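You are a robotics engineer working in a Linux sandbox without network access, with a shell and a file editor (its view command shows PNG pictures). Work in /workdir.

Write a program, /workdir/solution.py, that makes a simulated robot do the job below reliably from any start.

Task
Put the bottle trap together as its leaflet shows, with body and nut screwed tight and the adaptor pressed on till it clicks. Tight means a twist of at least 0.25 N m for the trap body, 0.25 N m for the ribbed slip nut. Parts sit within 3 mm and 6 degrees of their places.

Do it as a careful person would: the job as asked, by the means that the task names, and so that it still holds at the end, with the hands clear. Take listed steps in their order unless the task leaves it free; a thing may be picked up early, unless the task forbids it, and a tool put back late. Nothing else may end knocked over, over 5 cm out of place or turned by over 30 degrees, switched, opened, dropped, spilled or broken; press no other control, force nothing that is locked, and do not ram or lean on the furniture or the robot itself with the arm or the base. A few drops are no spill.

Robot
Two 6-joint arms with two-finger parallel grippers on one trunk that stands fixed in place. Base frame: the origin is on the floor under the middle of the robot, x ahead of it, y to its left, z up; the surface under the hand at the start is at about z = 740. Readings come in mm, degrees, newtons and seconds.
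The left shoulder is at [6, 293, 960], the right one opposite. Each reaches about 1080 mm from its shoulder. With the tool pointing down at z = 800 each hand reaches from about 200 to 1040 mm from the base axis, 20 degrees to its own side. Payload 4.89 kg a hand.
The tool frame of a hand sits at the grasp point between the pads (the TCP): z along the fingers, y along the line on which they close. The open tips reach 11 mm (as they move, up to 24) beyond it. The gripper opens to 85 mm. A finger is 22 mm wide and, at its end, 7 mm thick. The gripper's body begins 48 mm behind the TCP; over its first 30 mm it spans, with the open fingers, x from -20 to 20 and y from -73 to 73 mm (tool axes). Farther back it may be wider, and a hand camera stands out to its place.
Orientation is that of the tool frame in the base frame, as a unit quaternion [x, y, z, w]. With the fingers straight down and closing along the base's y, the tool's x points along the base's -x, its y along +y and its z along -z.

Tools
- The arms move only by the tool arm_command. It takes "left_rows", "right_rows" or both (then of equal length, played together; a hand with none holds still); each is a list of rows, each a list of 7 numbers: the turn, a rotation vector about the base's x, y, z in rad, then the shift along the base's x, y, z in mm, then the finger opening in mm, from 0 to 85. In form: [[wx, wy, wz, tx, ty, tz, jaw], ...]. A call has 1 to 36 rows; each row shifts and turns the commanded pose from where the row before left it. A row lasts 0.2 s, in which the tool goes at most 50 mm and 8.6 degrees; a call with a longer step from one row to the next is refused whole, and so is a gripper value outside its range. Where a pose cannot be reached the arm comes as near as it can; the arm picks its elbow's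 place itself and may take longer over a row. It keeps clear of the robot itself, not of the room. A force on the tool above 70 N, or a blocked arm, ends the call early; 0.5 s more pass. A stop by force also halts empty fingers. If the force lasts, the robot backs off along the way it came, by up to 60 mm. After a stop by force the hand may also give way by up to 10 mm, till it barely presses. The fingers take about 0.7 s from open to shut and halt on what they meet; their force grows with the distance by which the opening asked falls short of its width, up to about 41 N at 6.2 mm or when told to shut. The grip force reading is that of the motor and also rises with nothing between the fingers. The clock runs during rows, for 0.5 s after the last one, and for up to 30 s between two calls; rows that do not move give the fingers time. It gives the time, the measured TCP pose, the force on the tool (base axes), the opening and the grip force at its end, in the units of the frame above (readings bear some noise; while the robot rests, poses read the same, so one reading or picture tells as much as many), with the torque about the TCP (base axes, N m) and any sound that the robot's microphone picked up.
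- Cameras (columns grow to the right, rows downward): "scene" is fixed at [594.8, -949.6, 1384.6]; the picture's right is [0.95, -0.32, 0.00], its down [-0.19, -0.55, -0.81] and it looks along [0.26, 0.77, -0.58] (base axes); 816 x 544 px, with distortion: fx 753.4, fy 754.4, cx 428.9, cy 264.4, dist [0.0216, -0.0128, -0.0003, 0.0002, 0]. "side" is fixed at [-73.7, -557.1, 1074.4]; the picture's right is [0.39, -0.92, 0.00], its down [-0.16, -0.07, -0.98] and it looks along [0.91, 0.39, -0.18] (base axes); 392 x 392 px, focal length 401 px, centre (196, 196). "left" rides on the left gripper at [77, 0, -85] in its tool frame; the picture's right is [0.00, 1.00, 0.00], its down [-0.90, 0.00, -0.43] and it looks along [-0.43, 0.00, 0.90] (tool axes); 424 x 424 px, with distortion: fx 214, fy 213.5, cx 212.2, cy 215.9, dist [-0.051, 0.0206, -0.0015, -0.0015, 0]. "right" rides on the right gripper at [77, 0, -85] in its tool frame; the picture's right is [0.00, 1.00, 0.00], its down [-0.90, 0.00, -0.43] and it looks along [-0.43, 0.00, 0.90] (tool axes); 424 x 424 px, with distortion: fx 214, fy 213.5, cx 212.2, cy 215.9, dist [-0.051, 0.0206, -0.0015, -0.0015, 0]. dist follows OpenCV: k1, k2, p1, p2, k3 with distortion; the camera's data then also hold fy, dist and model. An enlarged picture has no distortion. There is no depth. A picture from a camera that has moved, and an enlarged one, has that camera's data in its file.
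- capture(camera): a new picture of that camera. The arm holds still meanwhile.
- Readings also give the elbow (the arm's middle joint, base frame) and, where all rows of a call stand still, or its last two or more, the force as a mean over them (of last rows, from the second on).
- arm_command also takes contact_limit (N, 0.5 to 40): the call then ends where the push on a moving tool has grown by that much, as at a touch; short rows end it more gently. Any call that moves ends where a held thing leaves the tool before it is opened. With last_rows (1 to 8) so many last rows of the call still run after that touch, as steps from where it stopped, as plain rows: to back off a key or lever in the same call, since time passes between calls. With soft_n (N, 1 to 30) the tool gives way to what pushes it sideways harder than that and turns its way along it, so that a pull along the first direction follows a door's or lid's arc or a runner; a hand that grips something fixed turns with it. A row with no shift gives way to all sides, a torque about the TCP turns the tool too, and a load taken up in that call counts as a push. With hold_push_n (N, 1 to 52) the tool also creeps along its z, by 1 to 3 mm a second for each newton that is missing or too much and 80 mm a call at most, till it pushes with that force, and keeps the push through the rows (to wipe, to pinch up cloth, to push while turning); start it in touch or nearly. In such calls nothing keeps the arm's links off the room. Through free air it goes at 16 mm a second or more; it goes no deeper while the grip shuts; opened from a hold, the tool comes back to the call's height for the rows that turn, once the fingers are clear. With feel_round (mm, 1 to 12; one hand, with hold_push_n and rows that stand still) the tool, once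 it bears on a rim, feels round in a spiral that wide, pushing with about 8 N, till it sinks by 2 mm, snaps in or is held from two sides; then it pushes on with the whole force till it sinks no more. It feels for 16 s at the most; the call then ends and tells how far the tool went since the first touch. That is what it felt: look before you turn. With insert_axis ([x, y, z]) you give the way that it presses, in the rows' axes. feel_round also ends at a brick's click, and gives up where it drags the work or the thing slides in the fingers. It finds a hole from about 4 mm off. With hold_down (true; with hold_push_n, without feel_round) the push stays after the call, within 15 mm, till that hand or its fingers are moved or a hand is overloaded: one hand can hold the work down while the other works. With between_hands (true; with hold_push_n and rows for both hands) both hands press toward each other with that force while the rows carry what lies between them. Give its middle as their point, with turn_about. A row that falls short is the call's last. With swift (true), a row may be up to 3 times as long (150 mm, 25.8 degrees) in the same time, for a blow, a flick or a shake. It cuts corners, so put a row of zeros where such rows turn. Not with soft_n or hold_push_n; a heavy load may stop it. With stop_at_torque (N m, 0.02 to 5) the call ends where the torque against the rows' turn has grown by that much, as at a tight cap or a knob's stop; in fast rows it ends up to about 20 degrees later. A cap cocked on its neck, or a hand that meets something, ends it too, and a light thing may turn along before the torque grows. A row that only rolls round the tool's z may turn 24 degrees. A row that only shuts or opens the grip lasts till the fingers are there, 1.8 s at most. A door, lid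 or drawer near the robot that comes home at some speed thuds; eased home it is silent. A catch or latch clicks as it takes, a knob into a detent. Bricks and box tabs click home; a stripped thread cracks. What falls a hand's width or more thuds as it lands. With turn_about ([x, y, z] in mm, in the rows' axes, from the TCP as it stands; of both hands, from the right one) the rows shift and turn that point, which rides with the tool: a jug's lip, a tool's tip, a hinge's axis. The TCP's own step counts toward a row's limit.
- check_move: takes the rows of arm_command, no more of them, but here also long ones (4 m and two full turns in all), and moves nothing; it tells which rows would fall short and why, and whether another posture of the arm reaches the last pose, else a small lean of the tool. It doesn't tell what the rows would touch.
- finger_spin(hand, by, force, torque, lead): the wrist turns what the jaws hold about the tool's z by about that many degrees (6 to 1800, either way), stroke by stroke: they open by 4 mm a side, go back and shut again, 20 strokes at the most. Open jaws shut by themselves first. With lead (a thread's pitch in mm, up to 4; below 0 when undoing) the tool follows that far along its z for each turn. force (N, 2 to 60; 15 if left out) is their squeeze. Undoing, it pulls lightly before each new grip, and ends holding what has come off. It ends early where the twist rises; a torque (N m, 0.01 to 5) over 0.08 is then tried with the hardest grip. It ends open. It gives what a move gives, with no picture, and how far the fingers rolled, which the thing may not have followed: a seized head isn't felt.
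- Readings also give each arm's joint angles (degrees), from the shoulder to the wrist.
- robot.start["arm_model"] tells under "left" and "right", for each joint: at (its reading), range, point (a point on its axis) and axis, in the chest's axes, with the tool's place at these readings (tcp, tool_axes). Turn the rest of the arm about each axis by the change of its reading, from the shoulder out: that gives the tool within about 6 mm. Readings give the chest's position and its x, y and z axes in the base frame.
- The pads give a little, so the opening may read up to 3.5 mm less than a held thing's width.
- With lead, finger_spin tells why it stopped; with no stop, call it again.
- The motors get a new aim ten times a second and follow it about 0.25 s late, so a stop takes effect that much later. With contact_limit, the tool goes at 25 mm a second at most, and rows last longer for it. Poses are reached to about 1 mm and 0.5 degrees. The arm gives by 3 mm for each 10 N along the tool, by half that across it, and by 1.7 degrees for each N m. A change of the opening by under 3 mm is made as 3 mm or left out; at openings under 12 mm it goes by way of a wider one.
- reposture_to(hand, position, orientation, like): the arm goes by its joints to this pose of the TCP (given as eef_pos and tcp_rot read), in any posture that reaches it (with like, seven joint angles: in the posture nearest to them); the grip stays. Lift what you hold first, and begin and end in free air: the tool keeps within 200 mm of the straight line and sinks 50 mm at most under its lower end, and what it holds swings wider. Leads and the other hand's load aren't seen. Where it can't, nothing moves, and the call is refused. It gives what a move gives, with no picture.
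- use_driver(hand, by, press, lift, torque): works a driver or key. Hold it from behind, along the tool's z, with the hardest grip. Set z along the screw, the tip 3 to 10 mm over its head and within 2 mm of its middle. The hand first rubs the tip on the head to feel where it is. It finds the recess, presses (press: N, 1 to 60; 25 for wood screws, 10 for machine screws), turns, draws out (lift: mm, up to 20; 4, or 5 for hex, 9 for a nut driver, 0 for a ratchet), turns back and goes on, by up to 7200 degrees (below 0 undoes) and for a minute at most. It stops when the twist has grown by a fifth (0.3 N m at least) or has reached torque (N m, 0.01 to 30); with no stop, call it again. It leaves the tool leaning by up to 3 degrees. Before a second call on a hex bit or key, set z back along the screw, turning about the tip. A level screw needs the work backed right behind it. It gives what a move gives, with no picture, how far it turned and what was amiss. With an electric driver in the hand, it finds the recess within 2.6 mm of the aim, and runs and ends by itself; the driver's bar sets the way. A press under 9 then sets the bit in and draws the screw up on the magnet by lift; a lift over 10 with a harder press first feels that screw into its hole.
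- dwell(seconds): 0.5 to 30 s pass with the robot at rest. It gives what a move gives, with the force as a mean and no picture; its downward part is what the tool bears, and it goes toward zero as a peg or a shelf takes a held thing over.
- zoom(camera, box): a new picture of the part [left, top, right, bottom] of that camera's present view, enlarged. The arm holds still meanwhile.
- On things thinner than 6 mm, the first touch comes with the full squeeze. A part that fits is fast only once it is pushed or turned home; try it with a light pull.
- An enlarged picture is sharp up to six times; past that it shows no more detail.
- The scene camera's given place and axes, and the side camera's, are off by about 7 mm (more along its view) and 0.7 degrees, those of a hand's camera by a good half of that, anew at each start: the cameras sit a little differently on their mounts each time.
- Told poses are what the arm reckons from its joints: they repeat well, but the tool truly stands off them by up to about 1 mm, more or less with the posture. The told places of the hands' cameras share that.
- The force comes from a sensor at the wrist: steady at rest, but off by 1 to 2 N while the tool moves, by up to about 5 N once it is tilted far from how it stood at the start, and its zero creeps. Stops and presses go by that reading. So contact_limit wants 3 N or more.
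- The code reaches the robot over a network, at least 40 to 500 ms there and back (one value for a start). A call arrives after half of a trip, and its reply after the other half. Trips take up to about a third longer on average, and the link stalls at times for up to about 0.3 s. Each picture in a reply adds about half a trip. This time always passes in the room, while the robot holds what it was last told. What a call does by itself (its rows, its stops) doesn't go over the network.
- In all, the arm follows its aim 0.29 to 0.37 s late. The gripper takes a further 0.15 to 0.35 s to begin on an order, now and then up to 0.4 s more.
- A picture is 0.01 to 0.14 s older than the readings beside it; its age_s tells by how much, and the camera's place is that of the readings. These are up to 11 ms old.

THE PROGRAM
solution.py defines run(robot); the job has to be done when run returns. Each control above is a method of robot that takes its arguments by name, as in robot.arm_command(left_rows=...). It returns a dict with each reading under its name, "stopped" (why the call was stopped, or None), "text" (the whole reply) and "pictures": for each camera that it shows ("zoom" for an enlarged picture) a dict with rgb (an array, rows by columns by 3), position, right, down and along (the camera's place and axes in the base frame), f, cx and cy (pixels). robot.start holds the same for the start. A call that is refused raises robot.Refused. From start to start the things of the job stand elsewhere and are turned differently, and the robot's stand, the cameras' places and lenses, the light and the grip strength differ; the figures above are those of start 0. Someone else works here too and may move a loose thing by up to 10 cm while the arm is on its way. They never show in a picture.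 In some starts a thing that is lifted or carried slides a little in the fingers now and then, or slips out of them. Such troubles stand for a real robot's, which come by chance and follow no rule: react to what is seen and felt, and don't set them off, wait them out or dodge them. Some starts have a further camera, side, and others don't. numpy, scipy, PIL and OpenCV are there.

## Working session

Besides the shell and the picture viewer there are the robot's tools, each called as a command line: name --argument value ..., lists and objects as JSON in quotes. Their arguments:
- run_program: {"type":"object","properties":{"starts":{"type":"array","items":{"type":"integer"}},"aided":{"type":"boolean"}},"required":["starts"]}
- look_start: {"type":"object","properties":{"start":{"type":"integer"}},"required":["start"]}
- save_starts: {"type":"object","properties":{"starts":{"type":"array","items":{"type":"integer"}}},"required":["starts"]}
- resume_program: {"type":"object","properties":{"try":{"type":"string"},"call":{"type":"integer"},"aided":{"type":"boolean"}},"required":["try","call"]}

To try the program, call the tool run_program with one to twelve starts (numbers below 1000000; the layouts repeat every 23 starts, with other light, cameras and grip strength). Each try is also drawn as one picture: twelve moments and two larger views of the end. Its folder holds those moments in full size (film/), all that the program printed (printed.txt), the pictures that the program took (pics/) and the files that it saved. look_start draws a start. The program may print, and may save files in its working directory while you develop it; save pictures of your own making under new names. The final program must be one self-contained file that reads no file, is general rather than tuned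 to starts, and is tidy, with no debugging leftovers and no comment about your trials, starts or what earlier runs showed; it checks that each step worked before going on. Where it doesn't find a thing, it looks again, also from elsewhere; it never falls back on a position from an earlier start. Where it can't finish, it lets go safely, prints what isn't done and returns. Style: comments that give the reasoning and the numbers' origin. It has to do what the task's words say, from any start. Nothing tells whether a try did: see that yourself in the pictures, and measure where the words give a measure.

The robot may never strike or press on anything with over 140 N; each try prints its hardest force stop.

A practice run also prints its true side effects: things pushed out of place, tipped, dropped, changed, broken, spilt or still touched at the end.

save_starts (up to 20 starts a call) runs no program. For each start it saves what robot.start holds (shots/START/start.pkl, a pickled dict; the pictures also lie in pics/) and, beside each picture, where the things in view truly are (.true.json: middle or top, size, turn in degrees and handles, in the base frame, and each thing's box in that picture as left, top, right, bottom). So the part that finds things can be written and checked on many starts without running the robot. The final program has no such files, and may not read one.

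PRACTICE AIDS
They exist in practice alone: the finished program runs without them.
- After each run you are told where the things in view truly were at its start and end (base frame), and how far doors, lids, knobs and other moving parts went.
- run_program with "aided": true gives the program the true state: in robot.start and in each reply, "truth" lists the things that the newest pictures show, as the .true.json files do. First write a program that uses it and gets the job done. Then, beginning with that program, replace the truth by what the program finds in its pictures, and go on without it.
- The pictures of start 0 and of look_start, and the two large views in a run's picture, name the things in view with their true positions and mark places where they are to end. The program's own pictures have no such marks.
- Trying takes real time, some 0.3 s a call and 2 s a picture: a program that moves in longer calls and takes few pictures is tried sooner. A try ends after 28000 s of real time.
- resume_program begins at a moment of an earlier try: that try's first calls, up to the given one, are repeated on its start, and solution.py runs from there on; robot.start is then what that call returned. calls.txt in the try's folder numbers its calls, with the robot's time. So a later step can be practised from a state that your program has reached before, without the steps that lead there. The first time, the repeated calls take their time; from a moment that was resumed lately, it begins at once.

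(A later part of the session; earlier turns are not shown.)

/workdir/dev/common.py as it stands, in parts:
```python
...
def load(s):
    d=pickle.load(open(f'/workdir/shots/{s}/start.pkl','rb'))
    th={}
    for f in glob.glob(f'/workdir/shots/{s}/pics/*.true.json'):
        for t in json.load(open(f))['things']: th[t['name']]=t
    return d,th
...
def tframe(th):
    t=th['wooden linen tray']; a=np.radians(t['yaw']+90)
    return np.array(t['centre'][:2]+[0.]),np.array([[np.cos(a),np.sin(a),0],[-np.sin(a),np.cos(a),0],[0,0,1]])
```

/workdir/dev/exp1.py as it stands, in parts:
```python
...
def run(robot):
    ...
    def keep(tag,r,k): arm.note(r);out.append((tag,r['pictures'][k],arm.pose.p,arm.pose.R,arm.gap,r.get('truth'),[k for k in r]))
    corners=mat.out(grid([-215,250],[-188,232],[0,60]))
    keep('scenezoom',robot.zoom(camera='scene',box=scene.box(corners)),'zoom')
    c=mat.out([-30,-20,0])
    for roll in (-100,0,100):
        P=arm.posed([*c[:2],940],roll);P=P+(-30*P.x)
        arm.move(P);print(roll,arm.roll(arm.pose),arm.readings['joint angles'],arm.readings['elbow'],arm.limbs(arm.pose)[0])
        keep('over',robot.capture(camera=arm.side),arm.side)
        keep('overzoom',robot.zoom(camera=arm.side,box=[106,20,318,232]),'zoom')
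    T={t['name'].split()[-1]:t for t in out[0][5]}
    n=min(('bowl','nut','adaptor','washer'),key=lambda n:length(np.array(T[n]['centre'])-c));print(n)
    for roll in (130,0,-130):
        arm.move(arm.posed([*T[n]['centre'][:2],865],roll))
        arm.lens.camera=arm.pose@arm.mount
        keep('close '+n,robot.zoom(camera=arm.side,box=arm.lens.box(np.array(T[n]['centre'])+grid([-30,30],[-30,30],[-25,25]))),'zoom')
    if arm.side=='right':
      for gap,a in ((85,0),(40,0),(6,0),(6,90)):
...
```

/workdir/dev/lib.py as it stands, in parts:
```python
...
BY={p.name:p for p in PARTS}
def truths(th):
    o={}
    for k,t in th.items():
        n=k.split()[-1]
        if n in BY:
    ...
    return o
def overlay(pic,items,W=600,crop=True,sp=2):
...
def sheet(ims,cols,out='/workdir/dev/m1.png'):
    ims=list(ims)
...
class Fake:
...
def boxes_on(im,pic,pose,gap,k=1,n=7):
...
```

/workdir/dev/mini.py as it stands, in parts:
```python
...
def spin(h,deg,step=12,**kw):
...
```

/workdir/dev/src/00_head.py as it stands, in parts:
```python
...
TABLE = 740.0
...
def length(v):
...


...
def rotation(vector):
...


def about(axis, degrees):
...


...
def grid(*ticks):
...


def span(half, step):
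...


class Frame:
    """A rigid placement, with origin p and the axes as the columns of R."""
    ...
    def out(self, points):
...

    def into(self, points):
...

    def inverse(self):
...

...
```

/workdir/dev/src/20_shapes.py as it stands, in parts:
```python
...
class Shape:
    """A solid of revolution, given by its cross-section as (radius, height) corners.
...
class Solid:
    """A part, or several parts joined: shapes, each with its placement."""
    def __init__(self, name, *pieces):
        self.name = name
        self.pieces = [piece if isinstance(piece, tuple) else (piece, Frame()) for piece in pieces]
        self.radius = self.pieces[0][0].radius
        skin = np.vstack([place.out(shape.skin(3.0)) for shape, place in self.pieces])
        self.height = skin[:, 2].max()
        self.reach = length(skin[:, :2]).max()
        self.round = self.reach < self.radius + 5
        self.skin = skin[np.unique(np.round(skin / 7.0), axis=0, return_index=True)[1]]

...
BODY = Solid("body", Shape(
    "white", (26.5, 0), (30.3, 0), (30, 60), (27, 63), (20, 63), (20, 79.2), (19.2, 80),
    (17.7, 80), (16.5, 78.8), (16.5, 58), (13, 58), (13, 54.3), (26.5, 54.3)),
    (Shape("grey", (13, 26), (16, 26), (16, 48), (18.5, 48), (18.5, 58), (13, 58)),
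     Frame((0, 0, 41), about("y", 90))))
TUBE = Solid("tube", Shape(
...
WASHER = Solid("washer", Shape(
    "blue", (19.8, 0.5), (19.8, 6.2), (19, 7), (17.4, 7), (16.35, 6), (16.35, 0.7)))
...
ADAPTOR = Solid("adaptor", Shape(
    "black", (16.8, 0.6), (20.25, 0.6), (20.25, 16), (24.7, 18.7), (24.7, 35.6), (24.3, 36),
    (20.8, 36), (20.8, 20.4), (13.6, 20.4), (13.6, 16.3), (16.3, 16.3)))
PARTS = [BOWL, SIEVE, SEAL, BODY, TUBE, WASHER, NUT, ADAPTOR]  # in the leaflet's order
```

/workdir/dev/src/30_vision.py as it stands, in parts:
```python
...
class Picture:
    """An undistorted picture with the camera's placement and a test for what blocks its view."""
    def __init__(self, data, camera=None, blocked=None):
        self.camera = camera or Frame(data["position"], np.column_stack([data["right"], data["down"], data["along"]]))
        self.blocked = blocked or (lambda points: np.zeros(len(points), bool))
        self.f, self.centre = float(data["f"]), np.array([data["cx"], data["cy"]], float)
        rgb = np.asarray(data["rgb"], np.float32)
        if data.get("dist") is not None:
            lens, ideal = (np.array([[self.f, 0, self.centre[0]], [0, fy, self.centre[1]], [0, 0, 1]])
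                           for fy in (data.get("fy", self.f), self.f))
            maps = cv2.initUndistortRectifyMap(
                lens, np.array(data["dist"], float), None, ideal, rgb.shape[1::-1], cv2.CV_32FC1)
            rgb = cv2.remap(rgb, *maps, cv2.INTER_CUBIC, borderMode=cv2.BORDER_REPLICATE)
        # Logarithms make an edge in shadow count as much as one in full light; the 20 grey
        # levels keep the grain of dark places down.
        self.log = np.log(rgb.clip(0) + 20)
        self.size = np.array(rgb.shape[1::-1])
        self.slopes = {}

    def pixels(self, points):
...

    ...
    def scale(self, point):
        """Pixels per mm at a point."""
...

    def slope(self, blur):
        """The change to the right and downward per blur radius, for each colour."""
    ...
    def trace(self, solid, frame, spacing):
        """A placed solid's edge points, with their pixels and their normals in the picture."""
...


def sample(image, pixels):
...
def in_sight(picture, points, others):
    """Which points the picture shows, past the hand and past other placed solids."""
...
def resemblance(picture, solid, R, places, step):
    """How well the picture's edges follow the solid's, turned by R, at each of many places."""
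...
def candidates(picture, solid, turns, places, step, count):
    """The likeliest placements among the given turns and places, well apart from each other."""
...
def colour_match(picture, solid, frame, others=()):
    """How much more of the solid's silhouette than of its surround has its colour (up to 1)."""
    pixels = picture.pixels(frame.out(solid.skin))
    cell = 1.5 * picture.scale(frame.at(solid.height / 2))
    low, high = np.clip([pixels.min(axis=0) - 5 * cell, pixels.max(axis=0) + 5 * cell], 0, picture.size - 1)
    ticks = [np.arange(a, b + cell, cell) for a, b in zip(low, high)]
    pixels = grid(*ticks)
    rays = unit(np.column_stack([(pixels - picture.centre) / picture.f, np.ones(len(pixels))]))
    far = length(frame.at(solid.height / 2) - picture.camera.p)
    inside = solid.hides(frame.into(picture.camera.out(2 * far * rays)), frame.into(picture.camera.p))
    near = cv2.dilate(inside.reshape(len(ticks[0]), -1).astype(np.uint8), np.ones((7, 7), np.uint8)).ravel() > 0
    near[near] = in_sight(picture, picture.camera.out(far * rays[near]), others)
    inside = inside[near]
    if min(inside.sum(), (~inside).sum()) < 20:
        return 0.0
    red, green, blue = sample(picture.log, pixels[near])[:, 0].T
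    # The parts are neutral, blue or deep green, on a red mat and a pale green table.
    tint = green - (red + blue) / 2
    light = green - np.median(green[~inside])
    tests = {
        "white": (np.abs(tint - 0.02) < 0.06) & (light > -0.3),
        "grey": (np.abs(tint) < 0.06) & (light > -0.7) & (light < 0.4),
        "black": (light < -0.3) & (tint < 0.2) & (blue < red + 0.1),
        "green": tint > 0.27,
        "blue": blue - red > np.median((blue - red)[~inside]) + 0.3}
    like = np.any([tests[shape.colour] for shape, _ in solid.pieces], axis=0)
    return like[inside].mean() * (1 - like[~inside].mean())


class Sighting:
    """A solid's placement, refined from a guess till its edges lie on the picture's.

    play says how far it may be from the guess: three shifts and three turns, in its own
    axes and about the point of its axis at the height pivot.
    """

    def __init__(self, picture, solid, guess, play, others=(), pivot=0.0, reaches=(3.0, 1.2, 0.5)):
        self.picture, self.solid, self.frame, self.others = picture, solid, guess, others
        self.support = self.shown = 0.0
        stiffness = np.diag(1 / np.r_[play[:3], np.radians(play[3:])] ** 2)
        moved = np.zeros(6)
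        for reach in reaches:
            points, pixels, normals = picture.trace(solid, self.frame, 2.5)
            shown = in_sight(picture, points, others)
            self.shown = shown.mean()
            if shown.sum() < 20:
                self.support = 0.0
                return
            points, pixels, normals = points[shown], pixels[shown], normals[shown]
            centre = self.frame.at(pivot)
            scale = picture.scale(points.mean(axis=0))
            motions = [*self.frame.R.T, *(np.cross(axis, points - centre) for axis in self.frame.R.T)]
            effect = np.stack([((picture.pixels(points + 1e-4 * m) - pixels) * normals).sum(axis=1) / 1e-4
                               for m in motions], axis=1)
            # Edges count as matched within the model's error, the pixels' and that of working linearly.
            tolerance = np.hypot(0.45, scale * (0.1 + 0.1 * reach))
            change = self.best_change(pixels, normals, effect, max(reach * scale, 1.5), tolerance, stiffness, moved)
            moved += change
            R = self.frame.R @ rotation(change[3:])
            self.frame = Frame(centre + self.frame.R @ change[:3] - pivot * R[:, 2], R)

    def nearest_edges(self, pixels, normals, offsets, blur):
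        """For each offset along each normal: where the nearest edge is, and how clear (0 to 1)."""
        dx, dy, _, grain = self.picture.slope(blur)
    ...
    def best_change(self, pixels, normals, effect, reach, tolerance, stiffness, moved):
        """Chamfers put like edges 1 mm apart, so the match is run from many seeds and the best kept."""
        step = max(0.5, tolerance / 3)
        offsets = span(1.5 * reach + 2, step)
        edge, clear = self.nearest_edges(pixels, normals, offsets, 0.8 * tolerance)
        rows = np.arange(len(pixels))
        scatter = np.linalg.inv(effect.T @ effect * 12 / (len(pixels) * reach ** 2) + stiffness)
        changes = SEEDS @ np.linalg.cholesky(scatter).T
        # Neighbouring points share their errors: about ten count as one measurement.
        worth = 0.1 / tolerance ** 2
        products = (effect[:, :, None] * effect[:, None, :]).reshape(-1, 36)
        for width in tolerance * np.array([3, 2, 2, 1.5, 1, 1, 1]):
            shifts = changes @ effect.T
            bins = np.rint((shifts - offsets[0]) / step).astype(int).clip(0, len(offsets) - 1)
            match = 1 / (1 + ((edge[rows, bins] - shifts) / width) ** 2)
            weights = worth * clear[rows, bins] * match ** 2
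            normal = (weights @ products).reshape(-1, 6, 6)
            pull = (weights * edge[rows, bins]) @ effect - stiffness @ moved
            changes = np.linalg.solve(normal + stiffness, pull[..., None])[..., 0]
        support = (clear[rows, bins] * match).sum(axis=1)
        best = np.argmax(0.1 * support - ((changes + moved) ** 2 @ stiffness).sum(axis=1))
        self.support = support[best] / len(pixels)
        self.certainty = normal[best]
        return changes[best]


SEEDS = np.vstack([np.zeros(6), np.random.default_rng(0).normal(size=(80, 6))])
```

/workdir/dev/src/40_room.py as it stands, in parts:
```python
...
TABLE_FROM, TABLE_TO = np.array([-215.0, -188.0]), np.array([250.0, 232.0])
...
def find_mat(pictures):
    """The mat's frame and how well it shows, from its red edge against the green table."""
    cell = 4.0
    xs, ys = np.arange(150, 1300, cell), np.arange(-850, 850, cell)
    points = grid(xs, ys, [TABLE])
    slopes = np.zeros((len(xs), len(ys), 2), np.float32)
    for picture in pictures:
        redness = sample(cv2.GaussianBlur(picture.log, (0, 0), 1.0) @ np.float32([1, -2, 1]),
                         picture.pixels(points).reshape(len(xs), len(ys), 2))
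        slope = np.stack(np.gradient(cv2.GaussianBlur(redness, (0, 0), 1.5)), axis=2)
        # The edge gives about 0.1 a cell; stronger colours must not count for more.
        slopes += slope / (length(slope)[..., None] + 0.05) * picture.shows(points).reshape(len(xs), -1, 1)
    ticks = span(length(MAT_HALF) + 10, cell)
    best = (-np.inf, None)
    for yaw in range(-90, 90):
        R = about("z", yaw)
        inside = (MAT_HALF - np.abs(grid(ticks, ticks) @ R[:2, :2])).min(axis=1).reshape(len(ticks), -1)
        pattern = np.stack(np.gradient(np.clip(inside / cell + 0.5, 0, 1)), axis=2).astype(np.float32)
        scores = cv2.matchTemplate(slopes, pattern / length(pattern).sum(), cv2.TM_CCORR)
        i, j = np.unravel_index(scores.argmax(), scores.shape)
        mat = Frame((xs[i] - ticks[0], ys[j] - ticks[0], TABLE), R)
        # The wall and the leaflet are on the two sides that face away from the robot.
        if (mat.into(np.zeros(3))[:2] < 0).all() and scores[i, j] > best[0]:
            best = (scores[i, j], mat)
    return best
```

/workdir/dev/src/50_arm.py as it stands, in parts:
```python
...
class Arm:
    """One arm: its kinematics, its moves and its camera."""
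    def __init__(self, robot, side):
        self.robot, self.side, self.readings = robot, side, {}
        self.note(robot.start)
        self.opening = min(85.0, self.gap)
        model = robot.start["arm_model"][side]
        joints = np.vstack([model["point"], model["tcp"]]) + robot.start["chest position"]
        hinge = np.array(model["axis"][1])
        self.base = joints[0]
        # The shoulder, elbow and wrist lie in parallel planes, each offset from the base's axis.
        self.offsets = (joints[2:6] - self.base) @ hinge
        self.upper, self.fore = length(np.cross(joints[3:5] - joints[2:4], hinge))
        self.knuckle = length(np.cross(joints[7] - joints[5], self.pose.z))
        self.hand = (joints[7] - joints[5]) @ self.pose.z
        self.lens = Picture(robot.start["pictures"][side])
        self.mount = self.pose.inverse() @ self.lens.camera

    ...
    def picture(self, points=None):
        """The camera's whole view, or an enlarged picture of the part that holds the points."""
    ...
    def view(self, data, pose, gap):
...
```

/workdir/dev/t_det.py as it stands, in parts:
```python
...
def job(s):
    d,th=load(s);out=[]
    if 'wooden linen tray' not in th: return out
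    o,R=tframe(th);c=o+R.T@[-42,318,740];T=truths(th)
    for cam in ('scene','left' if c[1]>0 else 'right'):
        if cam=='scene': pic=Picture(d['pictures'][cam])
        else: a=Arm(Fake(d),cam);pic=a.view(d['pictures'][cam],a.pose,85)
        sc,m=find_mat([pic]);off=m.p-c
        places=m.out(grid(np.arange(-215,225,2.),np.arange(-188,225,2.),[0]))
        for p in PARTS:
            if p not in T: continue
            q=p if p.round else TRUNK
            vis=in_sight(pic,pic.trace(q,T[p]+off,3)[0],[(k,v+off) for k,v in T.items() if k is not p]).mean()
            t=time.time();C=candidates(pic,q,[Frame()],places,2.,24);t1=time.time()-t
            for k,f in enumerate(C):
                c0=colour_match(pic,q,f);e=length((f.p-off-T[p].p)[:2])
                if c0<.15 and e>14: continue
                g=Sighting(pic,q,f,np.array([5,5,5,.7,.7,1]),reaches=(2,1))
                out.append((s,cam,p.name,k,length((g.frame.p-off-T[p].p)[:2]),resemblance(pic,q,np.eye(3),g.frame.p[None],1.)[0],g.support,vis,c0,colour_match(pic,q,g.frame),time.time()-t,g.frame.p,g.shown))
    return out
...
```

View /workdir/dev/m1.png

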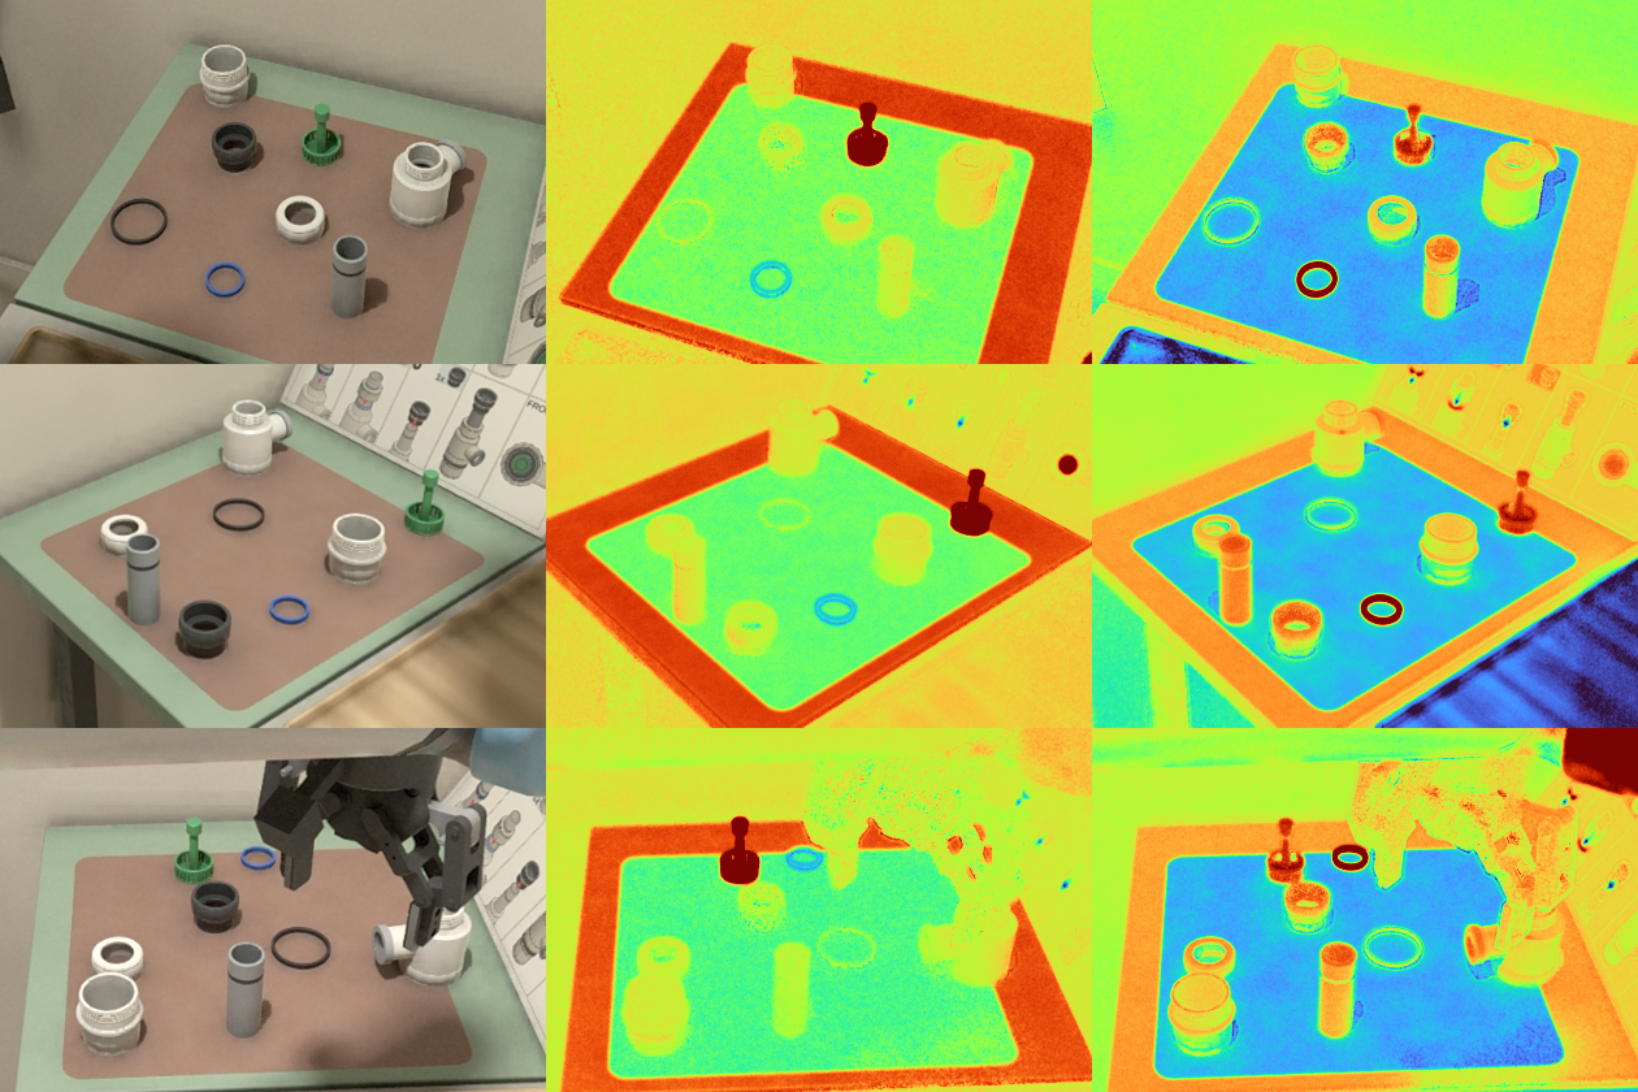

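```bash
cd /workdir/dev; cat > t_v.py <<'E'
from lib import *
A=[]
for s in range(40):
    d,th=load(s)
    if 'wooden linen tray' not in th: continue
    o,R=tframe(th);m=Frame(o+R.T@[-42,318,740],R.T);T=truths(th)
    for cam in ('scene','left' if m.p[1]>0 else 'right'):
        if cam=='scene': pic=Picture(d['pictures'][cam])
        else: a=Arm(Fake(d),cam);pic=a.view(d['pictures'][cam],a.pose,85)
        P=m.out(grid(span(150,8),span(130,8),[0]));P=P[in_sight(pic,P,list(T.items()))]
        r,g,b=sample(cv2.GaussianBlur(pic.log,(0,0),1),pic.pixels(P))[:,0].T
        W=m.out(grid(span(150,8),[244],np.arange(40,100,8)));W=W[in_sight(pic,W,list(T.items()))]
        if len(W)<9: continue
        r2,g2,b2=sample(pic.log,pic.pixels(W))[:,0].T
        A.append([cam=='scene',*np.percentile(g-r,[10,50,80]),*np.percentile(np.exp(g)-20,[5,50,90]),np.median(g2-r2)])
A=np.array(A)
for k in (0,1): print(np.percentile(A[A[:,0]==k],[0,10,50,90,100],axis=0))
E
python t_v.py; python - <<'E'
s=open('src/30_vision.py').read()
s=s.replace('''    light = green - np.median(green[~inside])
''','''    neutral = (green - red > -0.19) & (np.abs(tint) < 0.09)
    light = green - np.median(green[~inside])
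''').replace("(np.abs(tint - 0.02) < 0.06) & (light > -0.3)","neutral & (light > -0.3)").replace("(np.abs(tint) < 0.06) & (light > -0.7)","neutral & (light > -0.7)").replace("np.float32([1, -2, 1])","np.float32([1, -1, 0])")
open('src/30_vision.py','w').write(s)
E
time python t_det.py; python t_det2.py
```

```text
[[  0.    -0.34  -0.33  -0.32  37.3   81.16  85.81  -0.15]
 [  0.    -0.34  -0.33  -0.32  43.27  86.38  89.87  -0.14]
 [  0.    -0.3   -0.29  -0.27  65.7   98.6  105.47  -0.1 ]
 [  0.    -0.26  -0.25  -0.23  93.08 126.3  133.65  -0.06]
 [  0.    -0.25  -0.24  -0.22  97.35 130.29 134.64  -0.05]]
[[  1.    -0.34  -0.33  -0.31  27.15  62.99  66.17  -0.16]
 [  1.    -0.31  -0.3   -0.29  33.61  72.79  76.88  -0.12]
 [  1.    -0.29  -0.27  -0.26  49.42  83.34  87.17  -0.09]
 [  1.    -0.26  -0.25  -0.22  68.1  102.14 107.55  -0.06]
 [  1.    -0.21  -0.2   -0.13  77.49 109.25 113.94  -0.02]]
0 bowl 39 miss [] wrong [] rank 18.0 sup [0.31 0.45 0.52] [0.27 0.33 0.35] col [0.51 0.64 0.86] [0.42 0.51 0.55] c0 0.43 prod [0.16 0.29 0.44] [0.11 0.15 0.16]
0 sieve 39 miss [] wrong [] rank 17.0 sup [0.32 0.34 0.43] [0.21 0.24 0.32] col [0.55 0.75 0.86] [0.48 0.53 0.77] c0 0.54 prod [0.19 0.26 0.37] [0.1  0.12 0.24]
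0 seal 38 miss [28] wrong [] rank 20.0 sup [0.38 0.42 0.51] [0.25 0.29 0.3 ] col [0.69 0.78 0.85] [0.37 0.42 0.48] c0 0.11 prod [0.27 0.34 0.43] [0.09 0.11 0.12]
0 body 39 miss [] wrong [] rank 21.0 sup [0.24 0.37 0.5 ] [0.24 0.29 0.32] col [0.33 0.45 0.72] [0.6  0.71 0.76] c0 0.38 prod [0.11 0.18 0.34] [0.14 0.18 0.22]
0 tube 39 miss [] wrong [] rank 21.0 sup [0.35 0.46 0.53] [0.28 0.33 0.46] col [0.34 0.51 0.81] [0.58 0.64 0.82] c0 0.29 prod [0.13 0.24 0.41] [0.16 0.19 0.33]
0 washer 38 miss [] wrong [] rank 23.0 sup [0.29 0.39 0.44] [0.21 0.35 0.35] col [0.49 0.56 0.83] [0.13 0.23 0.24] c0 0.19 prod [0.17 0.24 0.36] [0.04 0.05 0.05]
0 nut 39 miss [] wrong [38] rank 13.0 sup [0.41 0.49 0.57] [0.33 0.4  0.47] col [0.17 0.52 0.71] [0.37 0.42 0.52] c0 0.13 prod [0.1  0.28 0.41] [0.12 0.15 0.17]
0 adaptor 39 miss [] wrong [21] rank 17.0 sup [0.26 0.35 0.44] [0.23 0.28 0.4 ] col [0.16 0.5  0.77] [0.41 0.52 0.69] c0 0.15 prod [0.05 0.21 0.34] [0.1  0.12 0.16]
1 bowl 25 miss [] wrong [] rank 12.0 sup [0.33 0.37 0.47] [0.28 0.33 0.35] col [0.62 0.65 0.78] [0.45 0.63 0.66] c0 0.51 prod [0.23 0.26 0.38] [0.11 0.19 0.22]
1 sieve 24 miss [] wrong [] rank 23.0 sup [0.29 0.34 0.38] [0.21 0.22 0.24] col [0.68 0.74 0.85] [0.44 0.48 0.48] c0 0.60 prod [0.22 0.25 0.32] [0.09 0.1  0.11]
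1 seal 21 miss [] wrong [] rank 23.0 sup [0.47 0.5  0.57] [0.25 0.32 0.35] col [0.7  0.75 0.81] [0.36 0.44 0.47] c0 0.04 prod [0.35 0.39 0.45] [0.09 0.11 0.14]
1 body 20 miss [] wrong [] rank 9.0 sup [0.31 0.34 0.39] [0.29 0.32 0.37] col [0.47 0.53 0.69] [0.47 0.64 0.68] c0 0.46 prod [0.17 0.19 0.27] [0.14 0.18 0.21]
1 tube 19 miss [] wrong [] rank 23.0 sup [0.3  0.34 0.42] [0.23 0.28 0.3 ] col [0.5  0.6  0.78] [0.51 0.6  0.66] c0 0.50 prod [0.16 0.22 0.34] [0.11 0.16 0.17]
1 washer 23 miss [] wrong [] rank 21.0 sup [0.35 0.43 0.5 ] [0.25 0.25 0.26] col [0.56 0.63 0.75] [0.24 0.24 0.24] c0 0.01 prod [0.21 0.3  0.37] [0.06 0.06 0.06]
1 nut 19 miss [] wrong [] rank 23.0 sup [0.3  0.42 0.5 ] [0.36 0.41 0.49] col [0.53 0.58 0.64] [0.33 0.46 0.52] c0 0.22 prod [0.2  0.24 0.33] [0.12 0.16 0.16]
1 adaptor 25 miss [] wrong [] rank 14.0 sup [0.32 0.33 0.4 ] [0.26 0.35 0.38] col [0.36 0.47 0.82] [0.35 0.49 0.51] c0 0.29 prod [0.13 0.17 0.31] [0.1  0.12 0.17]
real	2m8.015s
user	3m56.179s
sys	0m9.123s
```

```bash
cd /workdir/dev; cat > t_out.py <<'E'
from lib import *
St=pickle.load(open('St.pkl','rb'))
V=[]
for i in (20,21,22,25,32):
    yaw=truths(load(12 if i==32 else 10)[1])[BODY]
    V.append((Picture(St[i][1]),Frame(St[i][2],yaw.R)))
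def mk(x):
    ri,rp,rc,z0,z1,h=x;return Solid('o',(Shape('grey',(ri,28),(rp,28),(rp,z0),(rc,z0),(rc,z1),(ri,z1)),Frame((0,0,h),about('y',90))))
TR=Solid('t',BODY.pieces[0])
def score(x,b):
    S=mk(x);t=0
    for pic,f in V:
        P,q,n=pic.trace(S,f,1.5);k=in_sight(pic,P,[(TR,f)]);q,n=q[k],n[k]
        D=pic.slope(b*pic.scale(f.p))[2];d=sample(D.real.copy(),q)[:,0]+1j*sample(D.imag.copy(),q)[:,0]
        t+=(d*(n[:,0]-1j*n[:,1])**2).real.mean()
    return t
x=np.array([13,16,18.5,48,58,41.])
for b,st,n in ((1,1,4),(.7,.5,4),(.5,.5,3),(.3,.25,2),(.25,.1,2)):
  for rep in range(2):
    for k in (5,4,3,2,1,0):
        c=[x+np.eye(6)[k]*d for d in st*np.arange(-n,n+1)];x=max(c,key=lambda y:score(y,b))
  print(x,score(x,b))
sheet([overlay(pic,[(Solid('b',BODY.pieces[0],mk(x).pieces[0]),f)],450) for pic,f in (V[1],V[3],V[4])],3)
E
python t_out.py
```

```text
[12.  16.  18.5 51.  58.  38. ] 2.8884293123083933
[12.5 15.5 18.5 50.5 58.  38. ] 3.1074363353782557
[12.5 16.  18.5 50.5 58.  38. ] 3.115780691733723
[13.25 16.   18.75 50.25 58.25 38.  ] 3.092599578588943
[13.25 16.   18.95 50.25 58.15 37.7 ] 3.1683566601672832
```

View /workdir/dev/m1.png

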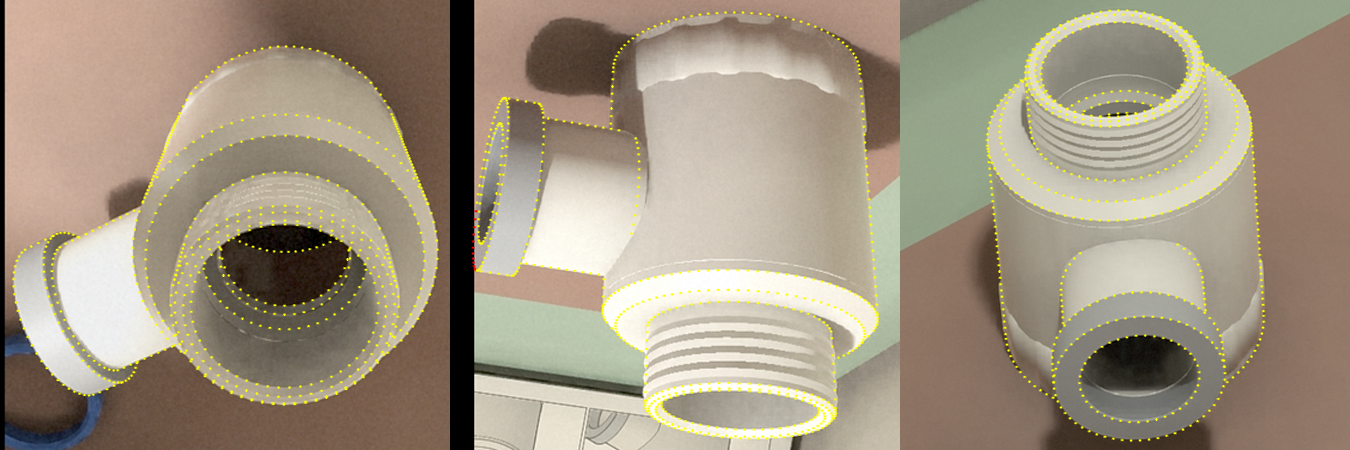

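```bash
cd /workdir/dev; python - <<'E'
s=open('src/20_shapes.py').read()
s=s.replace('''(Shape("grey", (13, 26), (16, 26), (16, 48), (18.5, 48), (18.5, 58), (13, 58)),
     Frame((0, 0, 41), about("y", 90))))''','''(Shape("white", (13.2, 26), (16, 26), (16, 50.2), (18.9, 50.2), (18.9, 58.1), (13.2, 58.1)),
     Frame((0, 0, 37.8), about("y", 90))))''')
s=s.replace('''        self.round = self.reach < self.radius + 5
''','''        upright = [(shape, place) for shape, place in self.pieces if place.tilt < 1]
        self.core = self if len(upright) == len(self.pieces) else Solid(name, *upright)
''')
open('src/20_shapes.py','w').write(s)
s=open('src/30_vision.py').read()
s=s.replace('''

SEEDS = np.vstack([np.zeros(6), np.random.default_rng(0).normal(size=(80, 6))])
''','''

def search(picture, solid, places, play, others=(), turns=(Frame(),), count=20, step=2.0, pivot=0.0):
    """Sightings of a solid at the given places and turns, the most convincing first."""
    found = []
    for guess in candidates(picture, solid.core, turns, places, step, count):
        if count < 5 or colour_match(picture, solid.core, guess, others) > 0.15:
            found.append(Sighting(picture, solid.core, guess, play, others, pivot))
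    found.sort(key=lambda sighting: -sighting.merit)
    found = [a for k, a in enumerate(found) if all(length(a.frame.p - b.frame.p) > 20 for b in found[:k])][:3]
    if solid.core is not solid:
        # The round core was found first; the outlet may point any way from it.
        for k, core in enumerate(found):
            spins = [Frame(R=core.frame.R @ about("z", spin)) for spin in range(0, 360, 5)]
            scores = [resemblance(picture, solid, spin.R, core.frame.p[None], 3.0)[0] for spin in spins]
            found[k] = Sighting(picture, solid, spins[np.argmax(scores)] + core.frame.p, play, others, pivot)
    return sorted(found, key=lambda sighting: -sighting.merit)
''')
s=s.replace('''    axes and about the point of its axis at the height pivot.
    """
''','''    axes and about the point of its axis at the height pivot. The merit is the share of its
    edges that the picture bears out, times the match of its colour.
    """

    SEEDS = np.vstack([np.zeros(6), np.random.default_rng(0).normal(size=(80, 6))])
''').replace("changes = SEEDS @","changes = self.SEEDS @")
s=s.replace('''        self.support = self.shown = 0.0
''','''        self.support = self.merit = 0.0
''').replace('''            if shown.sum() < 20:
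                self.support = 0.0
''','''            if shown.sum() < 20:
''').replace('''- pivot * R[:, 2], R)
''','''- pivot * R[:, 2], R)
        # A few edges can match by chance, so what is mostly hidden counts for less.
        self.merit = self.support * colour_match(picture, solid, self.frame, others) * min(1.0, self.shown / 0.6)
''')
open('src/30_vision.py','w').write(s)
E
cat >> src/40_room.py <<'E'


STANDING = np.array([9, 9, 1.0, 0.3, 0.3, 5])  # play of a thing that stands on the table


class Bench:
    """The table with what stands on it."""

    def __init__(self, mat):
        self.mat, self.things = mat, {}

    def others(self, *solids):
        return [(solid, frame) for solid, frame in self.things.items() if solid not in solids]

    def places(self, step):
        return self.mat.out(grid(*(np.arange(a, b, step) for a, b in zip(TABLE_FROM, TABLE_TO - 10)), [0]))

    def survey(self, pictures, solids, play=STANDING):
        """Look for solids all over the table, enter those that are found and give their sightings."""
        claims = []
        for solid in solids:
            seen = [s for picture in pictures for s in search(picture, solid, self.places(2.0), play, self.others())]
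            for sighting in seen:
                group = [s for s in seen if length(s.frame.p - sighting.frame.p) < 20]
                claims.append((length([s.merit for s in group]), max(group, key=lambda s: s.merit), group))
        sightings = []
        # One part's circles can pass for another's, so each place goes to its strongest claim.
        for merit, best, group in sorted(claims, key=lambda claim: -claim[0]):
            taken = any(length(frame.p - best.frame.p) < solid.radius + best.solid.radius - 12
                        for solid, frame in self.others())
            if merit > 0.2 and best.solid not in self.things and not taken:
                self.things[best.solid] = best.frame
                sightings += group
        return sightings
E
python - <<'E'
s=open('/workdir/dev/src/50_arm.py').read()
s+='''
    def calibrate(self, sightings):
        """Correct the camera's mount till each part is on the table, at one place from all views."""
        solids = list(dict.fromkeys(s.solid for s in sightings))
        poses = [s.picture.camera @ self.mount.inverse() for s in sightings]
        seen = [s.picture.camera.into(s.frame.p) for s in sightings]
        # Besides each picture's own uncertainty, the arm's readings are good to 0.15 mm.
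        scatters = [s.frame.R @ np.linalg.inv(s.certainty[:3, :3] + 1e-3 * np.eye(3)) @ s.frame.R.T
                    + 0.15 ** 2 * np.eye(3) for s in sightings]
        weights = np.linalg.inv(np.linalg.cholesky(scatters))

        def mount(x):
            return self.told_mount @ Frame(x[:3], rotation(np.radians(x[3:6])))

        def misfit(x):
            places = np.column_stack([x[6:].reshape(-1, 2), np.full(len(solids), TABLE)])
            errors = [weight @ ((pose @ mount(x)).out(point) - places[solids.index(s.solid)])
                      for s, pose, point, weight in zip(sightings, poses, seen, weights)]
            return np.r_[np.ravel(errors), x[:3] / 5.0, x[3:6] / 0.5]

        x = np.r_[np.zeros(6), np.ravel([next(s.frame.p[:2] for s in sightings if s.solid is solid) for solid in solids])]
        for loss in ("soft_l1", "cauchy"):
            x = least_squares(misfit, x, loss=loss).x
        self.mount = mount(x)
        return np.median(np.abs(misfit(x)))
'''
s=s.replace("self.mount = self.pose.inverse() @ self.lens.camera","self.mount = self.told_mount = self.pose.inverse() @ self.lens.camera")
open('/workdir/dev/src/50_arm.py','w').write(s)
E
cat > t_cal.py <<'E'
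from lib import *
for s in (10,9,2):
  out,st,side=pickle.load(open(f'../runs/015_start{s}/e1.pkl','rb'));T=truths({t['name']:t for o in out for t in o[5]})
  arm=Arm(Fake(st),side);t=time.time()
  views=lambda tag:[arm.view(o[1],Frame(o[2],o[3]),o[4]) for o in out if o[0].split()[0]==tag]
  b=Bench(find_mat(views('over'))[1]);LOOSE=np.array([9,9,9,.3,.3,5])
  S=b.survey(views('over'),PARTS,LOOSE);print(s,time.time()-t,{p.name:[round(float(x.merit),2) for x in S if x.solid is p] for p in PARTS})
  for it in range(3):
    e=arm.calibrate(S);d=arm.told_mount.inverse()@arm.mount
    S=[x for pic in views('over') for p,f in b.things.items() for x in search(pic,p,np.array([*f.p[:2],TABLE])+grid(span(14,2),span(14,2),[0]),LOOSE,b.others(p),count=3)[:1] if x.merit>.15]
    for x in S: b.things[x.solid]=x.frame
    p=BY[[o[0] for o in out if o[0][:5]=='close'][0][6:]]
    C=[search(pic,p,T[p].p+grid(span(6,2),span(6,2),[0]),LOOSE,b.others(p),count=2)[0] for pic in views('close')]
    print('  ',round(e,2),d.p,np.degrees(Rotation.from_matrix(d.R).as_rotvec()),'close',*[c.frame.p-T[p].p for c in C],[round(float(c.merit),2) for c in C])
  print(np.array([x.frame.p-T[x.solid].p for x in S]).T.round(1))
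  # pixel convention: zoom against whole view
  for a,z in zip(views('over'),views('overzoom')):
    k=z.f/a.f;M=np.array([[k,0,z.centre[0]-k*a.centre[0]],[0,k,z.centre[1]-k*a.centre[1]]])
    w=cv2.warpAffine(a.log[:,:,1],M,(424,424),flags=cv2.INTER_CUBIC)
    print('   shift',k,cv2.findTransformECC(z.log[:,:,1].copy(),w,np.eye(2,3,dtype='f4'),cv2.MOTION_TRANSLATION)[1][:,2],end='')
  print()
E
time python t_cal.py
```

```text
10 10.529454946517944 {'bowl': [0.41, 0.07, 0.39, 0.37], 'sieve': [0.34, 0.36], 'seal': [0.33, 0.47, 0.3], 'body': [0.4, 0.42, 0.45], 'tube': [0.32, 0.36, 0.45], 'washer': [0.4, 0.3, 0.36], 'nut': [0.19, 0.38, 0.46], 'adaptor': [0.15, 0.15]}
   0.58 [-0.84  4.91  4.65] [ 0.15 -0.03  0.05] close [ 0.31  0.16 -0.23] [ 0.98  0.03 -0.03] [ 0.59 -0.22 -0.23] [0.6, 0.64, 0.6]
   0.49 [-0.14  5.16  5.04] [ 0.24 -0.14 -0.07] close [ 0.07  0.08 -0.65] [ 1.08  0.27 -0.44] [ 0.72 -0.43 -0.61] [0.6, 0.65, 0.6]
   0.47 [-0.07  5.73  5.31] [ 0.38 -0.16 -0.08] close [-0.01  0.23 -0.89] [ 1.26  0.22 -0.69] [ 0.58 -0.54 -0.84] [0.6, 0.65, 0.6]
[[ 0.3  0.6 -0.8  0.1  0.3  0.9 -0.8 -1.4  0.6  1.8 -0.5 -0.3 -0.6 -0.1  0.9  0.8  0.1  0.6  1.   1.2]
 [-0.   1.4  2.3 -0.3 -2.6  0.3 -0.2 -0.2  1.   0.6 -0.2  0.2  0.7 -0.   1.6  1.4  0.4  0.3  0.4 -0.1]
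 [-0.2  1.7  2.3 -1.2  0.8  2.2 -2.2  1.7  0.6 -3.1 -1.   0.1  3.3  0.8  1.5 -1.  -2.9 -0.2  0.4  0.7]]
   shift 1.9401869158878504 [-0.42 -0.33]   shift 1.9401869158878504 [-0.39 -0.51]   shift 1.9401869158878504 [-0.16 -0.34]
9 10.849448680877686 {'bowl': [0.44, 0.41, 0.51], 'sieve': [0.47, 0.23], 'seal': [0.42, 0.3], 'body': [0.49, 0.36, 0.36, 0.36], 'tube': [0.25, 0.44, 0.31], 'washer': [], 'nut': [0.5, 0.43, 0.4], 'adaptor': [0.13, 0.12, 0.18, 0.19]}
   0.46 [ 1.71  3.86 -9.55] [-0.11 -0.08 -0.05] close [-0.01  0.33 -1.04] [ 1.26  0.68 -1.11] [ 0.9  -0.51 -0.9 ] [0.59, 0.63, 0.67]
   0.42 [  1.51   3.26 -10.2 ] [-0.22 -0.04 -0.11] close [ 0.4   0.18 -0.51] [ 0.87  0.46 -0.58] [ 0.98 -0.08 -0.4 ] [0.59, 0.63, 0.67]
   0.4 [  1.47   3.2  -10.29] [-0.25 -0.03 -0.1 ] close [ 0.41  0.2  -0.41] [ 0.88  0.45 -0.48] [ 0.96 -0.08 -0.29] [0.59, 0.63, 0.66]
[[ 0.9 -0.7  1.8  0.6  0.5 -0.6  0.8  0.2  0.6  1.1  4.5  1.   0.   1.6  1.  -0.   1.8  0.6]
 [-1.3 -1.2 -0.1 -0.9 -0.7 -0.9  0.3 -0.8  1.1 -0.3  7.  -1.1 -1.   0.3 -1.4  3.7 -0.5  0.4]
 [-0.2  0.6  1.3  1.  -0.   0.8  0.3  0.8 -2.  -1.5 -2.4 -0.2 -0.4 -1.1  1.2 -4.7 -2.  -2.3]]
   shift 1.9401869158878504 [-0.2 -0.5]   shift 1.9401869158878504 [-0.2  -0.39]   shift 1.9401869158878504 [-0.31 -0.38]
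2 11.309449911117554 {'bowl': [0.47, 0.36, 0.4], 'sieve': [0.37, 0.5, 0.4], 'seal': [0.37, 0.27, 0.2], 'body': [0.32, 0.3, 0.35], 'tube': [0.19, 0.25, 0.35], 'washer': [0.45, 0.27, 0.24], 'nut': [0.42, 0.4, 0.39], 'adaptor': [0.15, 0.15, 0.18]}
   0.41 [-0.35 -2.29 -4.8 ] [-0.05 -0.06  0.01] close [-1.4  -0.67 -0.58] [ 0.36  0.46 -0.52] [ 0.49 -1.22 -0.75] [0.63, 0.57, 0.63]
   0.36 [-0.12 -2.13 -4.96] [-0.03 -0.07 -0.09] close [-1.55 -0.75 -0.41] [ 0.38  0.62 -0.33] [ 0.59 -1.35 -0.57] [0.63, 0.57, 0.62]
   0.37 [-0.21 -2.14 -4.76] [-0.03 -0.08 -0.04] close [-1.52 -0.64 -0.6 ] [ 0.46  0.52 -0.53] [ 0.48 -1.34 -0.76] [0.63, 0.57, 0.63]
[[-1.5 -1.  -0.2 -1.4 -0.5  0.   0.4  4.9 -1.2 -1.1 -0.5 -3.5 -3.6  0.1 -0.1 -2.9 -1.   0.3 -0.1 -0.9  0.3 -0.3  5.4]
 [-1.1  0.1  0.6 -1.3  0.4 -0.8 -0.8  0.6 -0.   0.3 -0.4 -3.9  0.5 -0.1 -1.   2.8  0.4 -0.5 -0.2  0.4  0.3 -0.5 -2.7]
 [-1.4  0.4  2.3  0.1 -0.4 -3.1  1.1  0.7 -2.6  1.   0.9  1.   2.5 -2.2 -2.7 -6.1  0.5  0.9 -4.8  0.3 -1.2 -0.2  0.6]]
   shift 1.9401869158878504 [-0.36 -0.28]   shift 1.9401869158878504 [-0.42 -0.37]   shift 1.9401869158878504 [-0.32 -0.42]
real	0m54.655s
user	0m54.444s
sys	0m0.366s
```

```bash
cd /workdir/dev; sed -i 's/np.array(\[data\["cx"\], data\["cy"\]\], float)$/np.array([data["cx"], data["cy"]]) - 0.5/' src/30_vision.py; cat > t_v.py <<'E'
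from lib import *
out,st,side=pickle.load(open(f'../runs/015_start9/e1.pkl','rb'));T=truths({t['name']:t for o in out for t in o[5]})
arm=Arm(Fake(st),side);arm.mount=arm.mount@Frame([1.5,3.2,-10.3],rotation(np.radians([-.25,-.03,-.1])));ims=[]
for o in out:
    if o[0]=='over':
        pic=arm.view(o[1],Frame(o[2],o[3]),o[4]);im=cv2.resize((255*((np.exp(pic.log)-20).clip(0,255)/255)**.7).astype('u1')[:,:,::-1],None,fx=1.5,fy=1.5,interpolation=cv2.INTER_CUBIC)
        ims.append(boxes_on(im,pic,Frame(o[2],o[3]),85,1.5,4) if len(ims)==0 else im)
        for p in (ADAPTOR,WASHER):
            for x in search(pic,p,T[p].p+grid(span(6,2),span(6,2),[0]),STANDING,count=1): print(p.name,x.support,x.shown,colour_match(pic,p,x.frame),x.frame.p-T[p].p)
sheet(ims,3)
E
python t_v.py
```

```text
adaptor 0.5344158678048929 1.0 0.22180942552459582 [ 1.31  0.02 -0.25]
washer 0.4266548903704115 1.0 0.4924913431747767 [-1.86 -0.74 -0.06]
adaptor 0.5351888060022755 1.0 0.16789505937691504 [ 1.06  1.42 -0.27]
adaptor 0.5588781190592496 1.0 0.34414775255896757 [ 0.38  0.47 -0.2 ]
```

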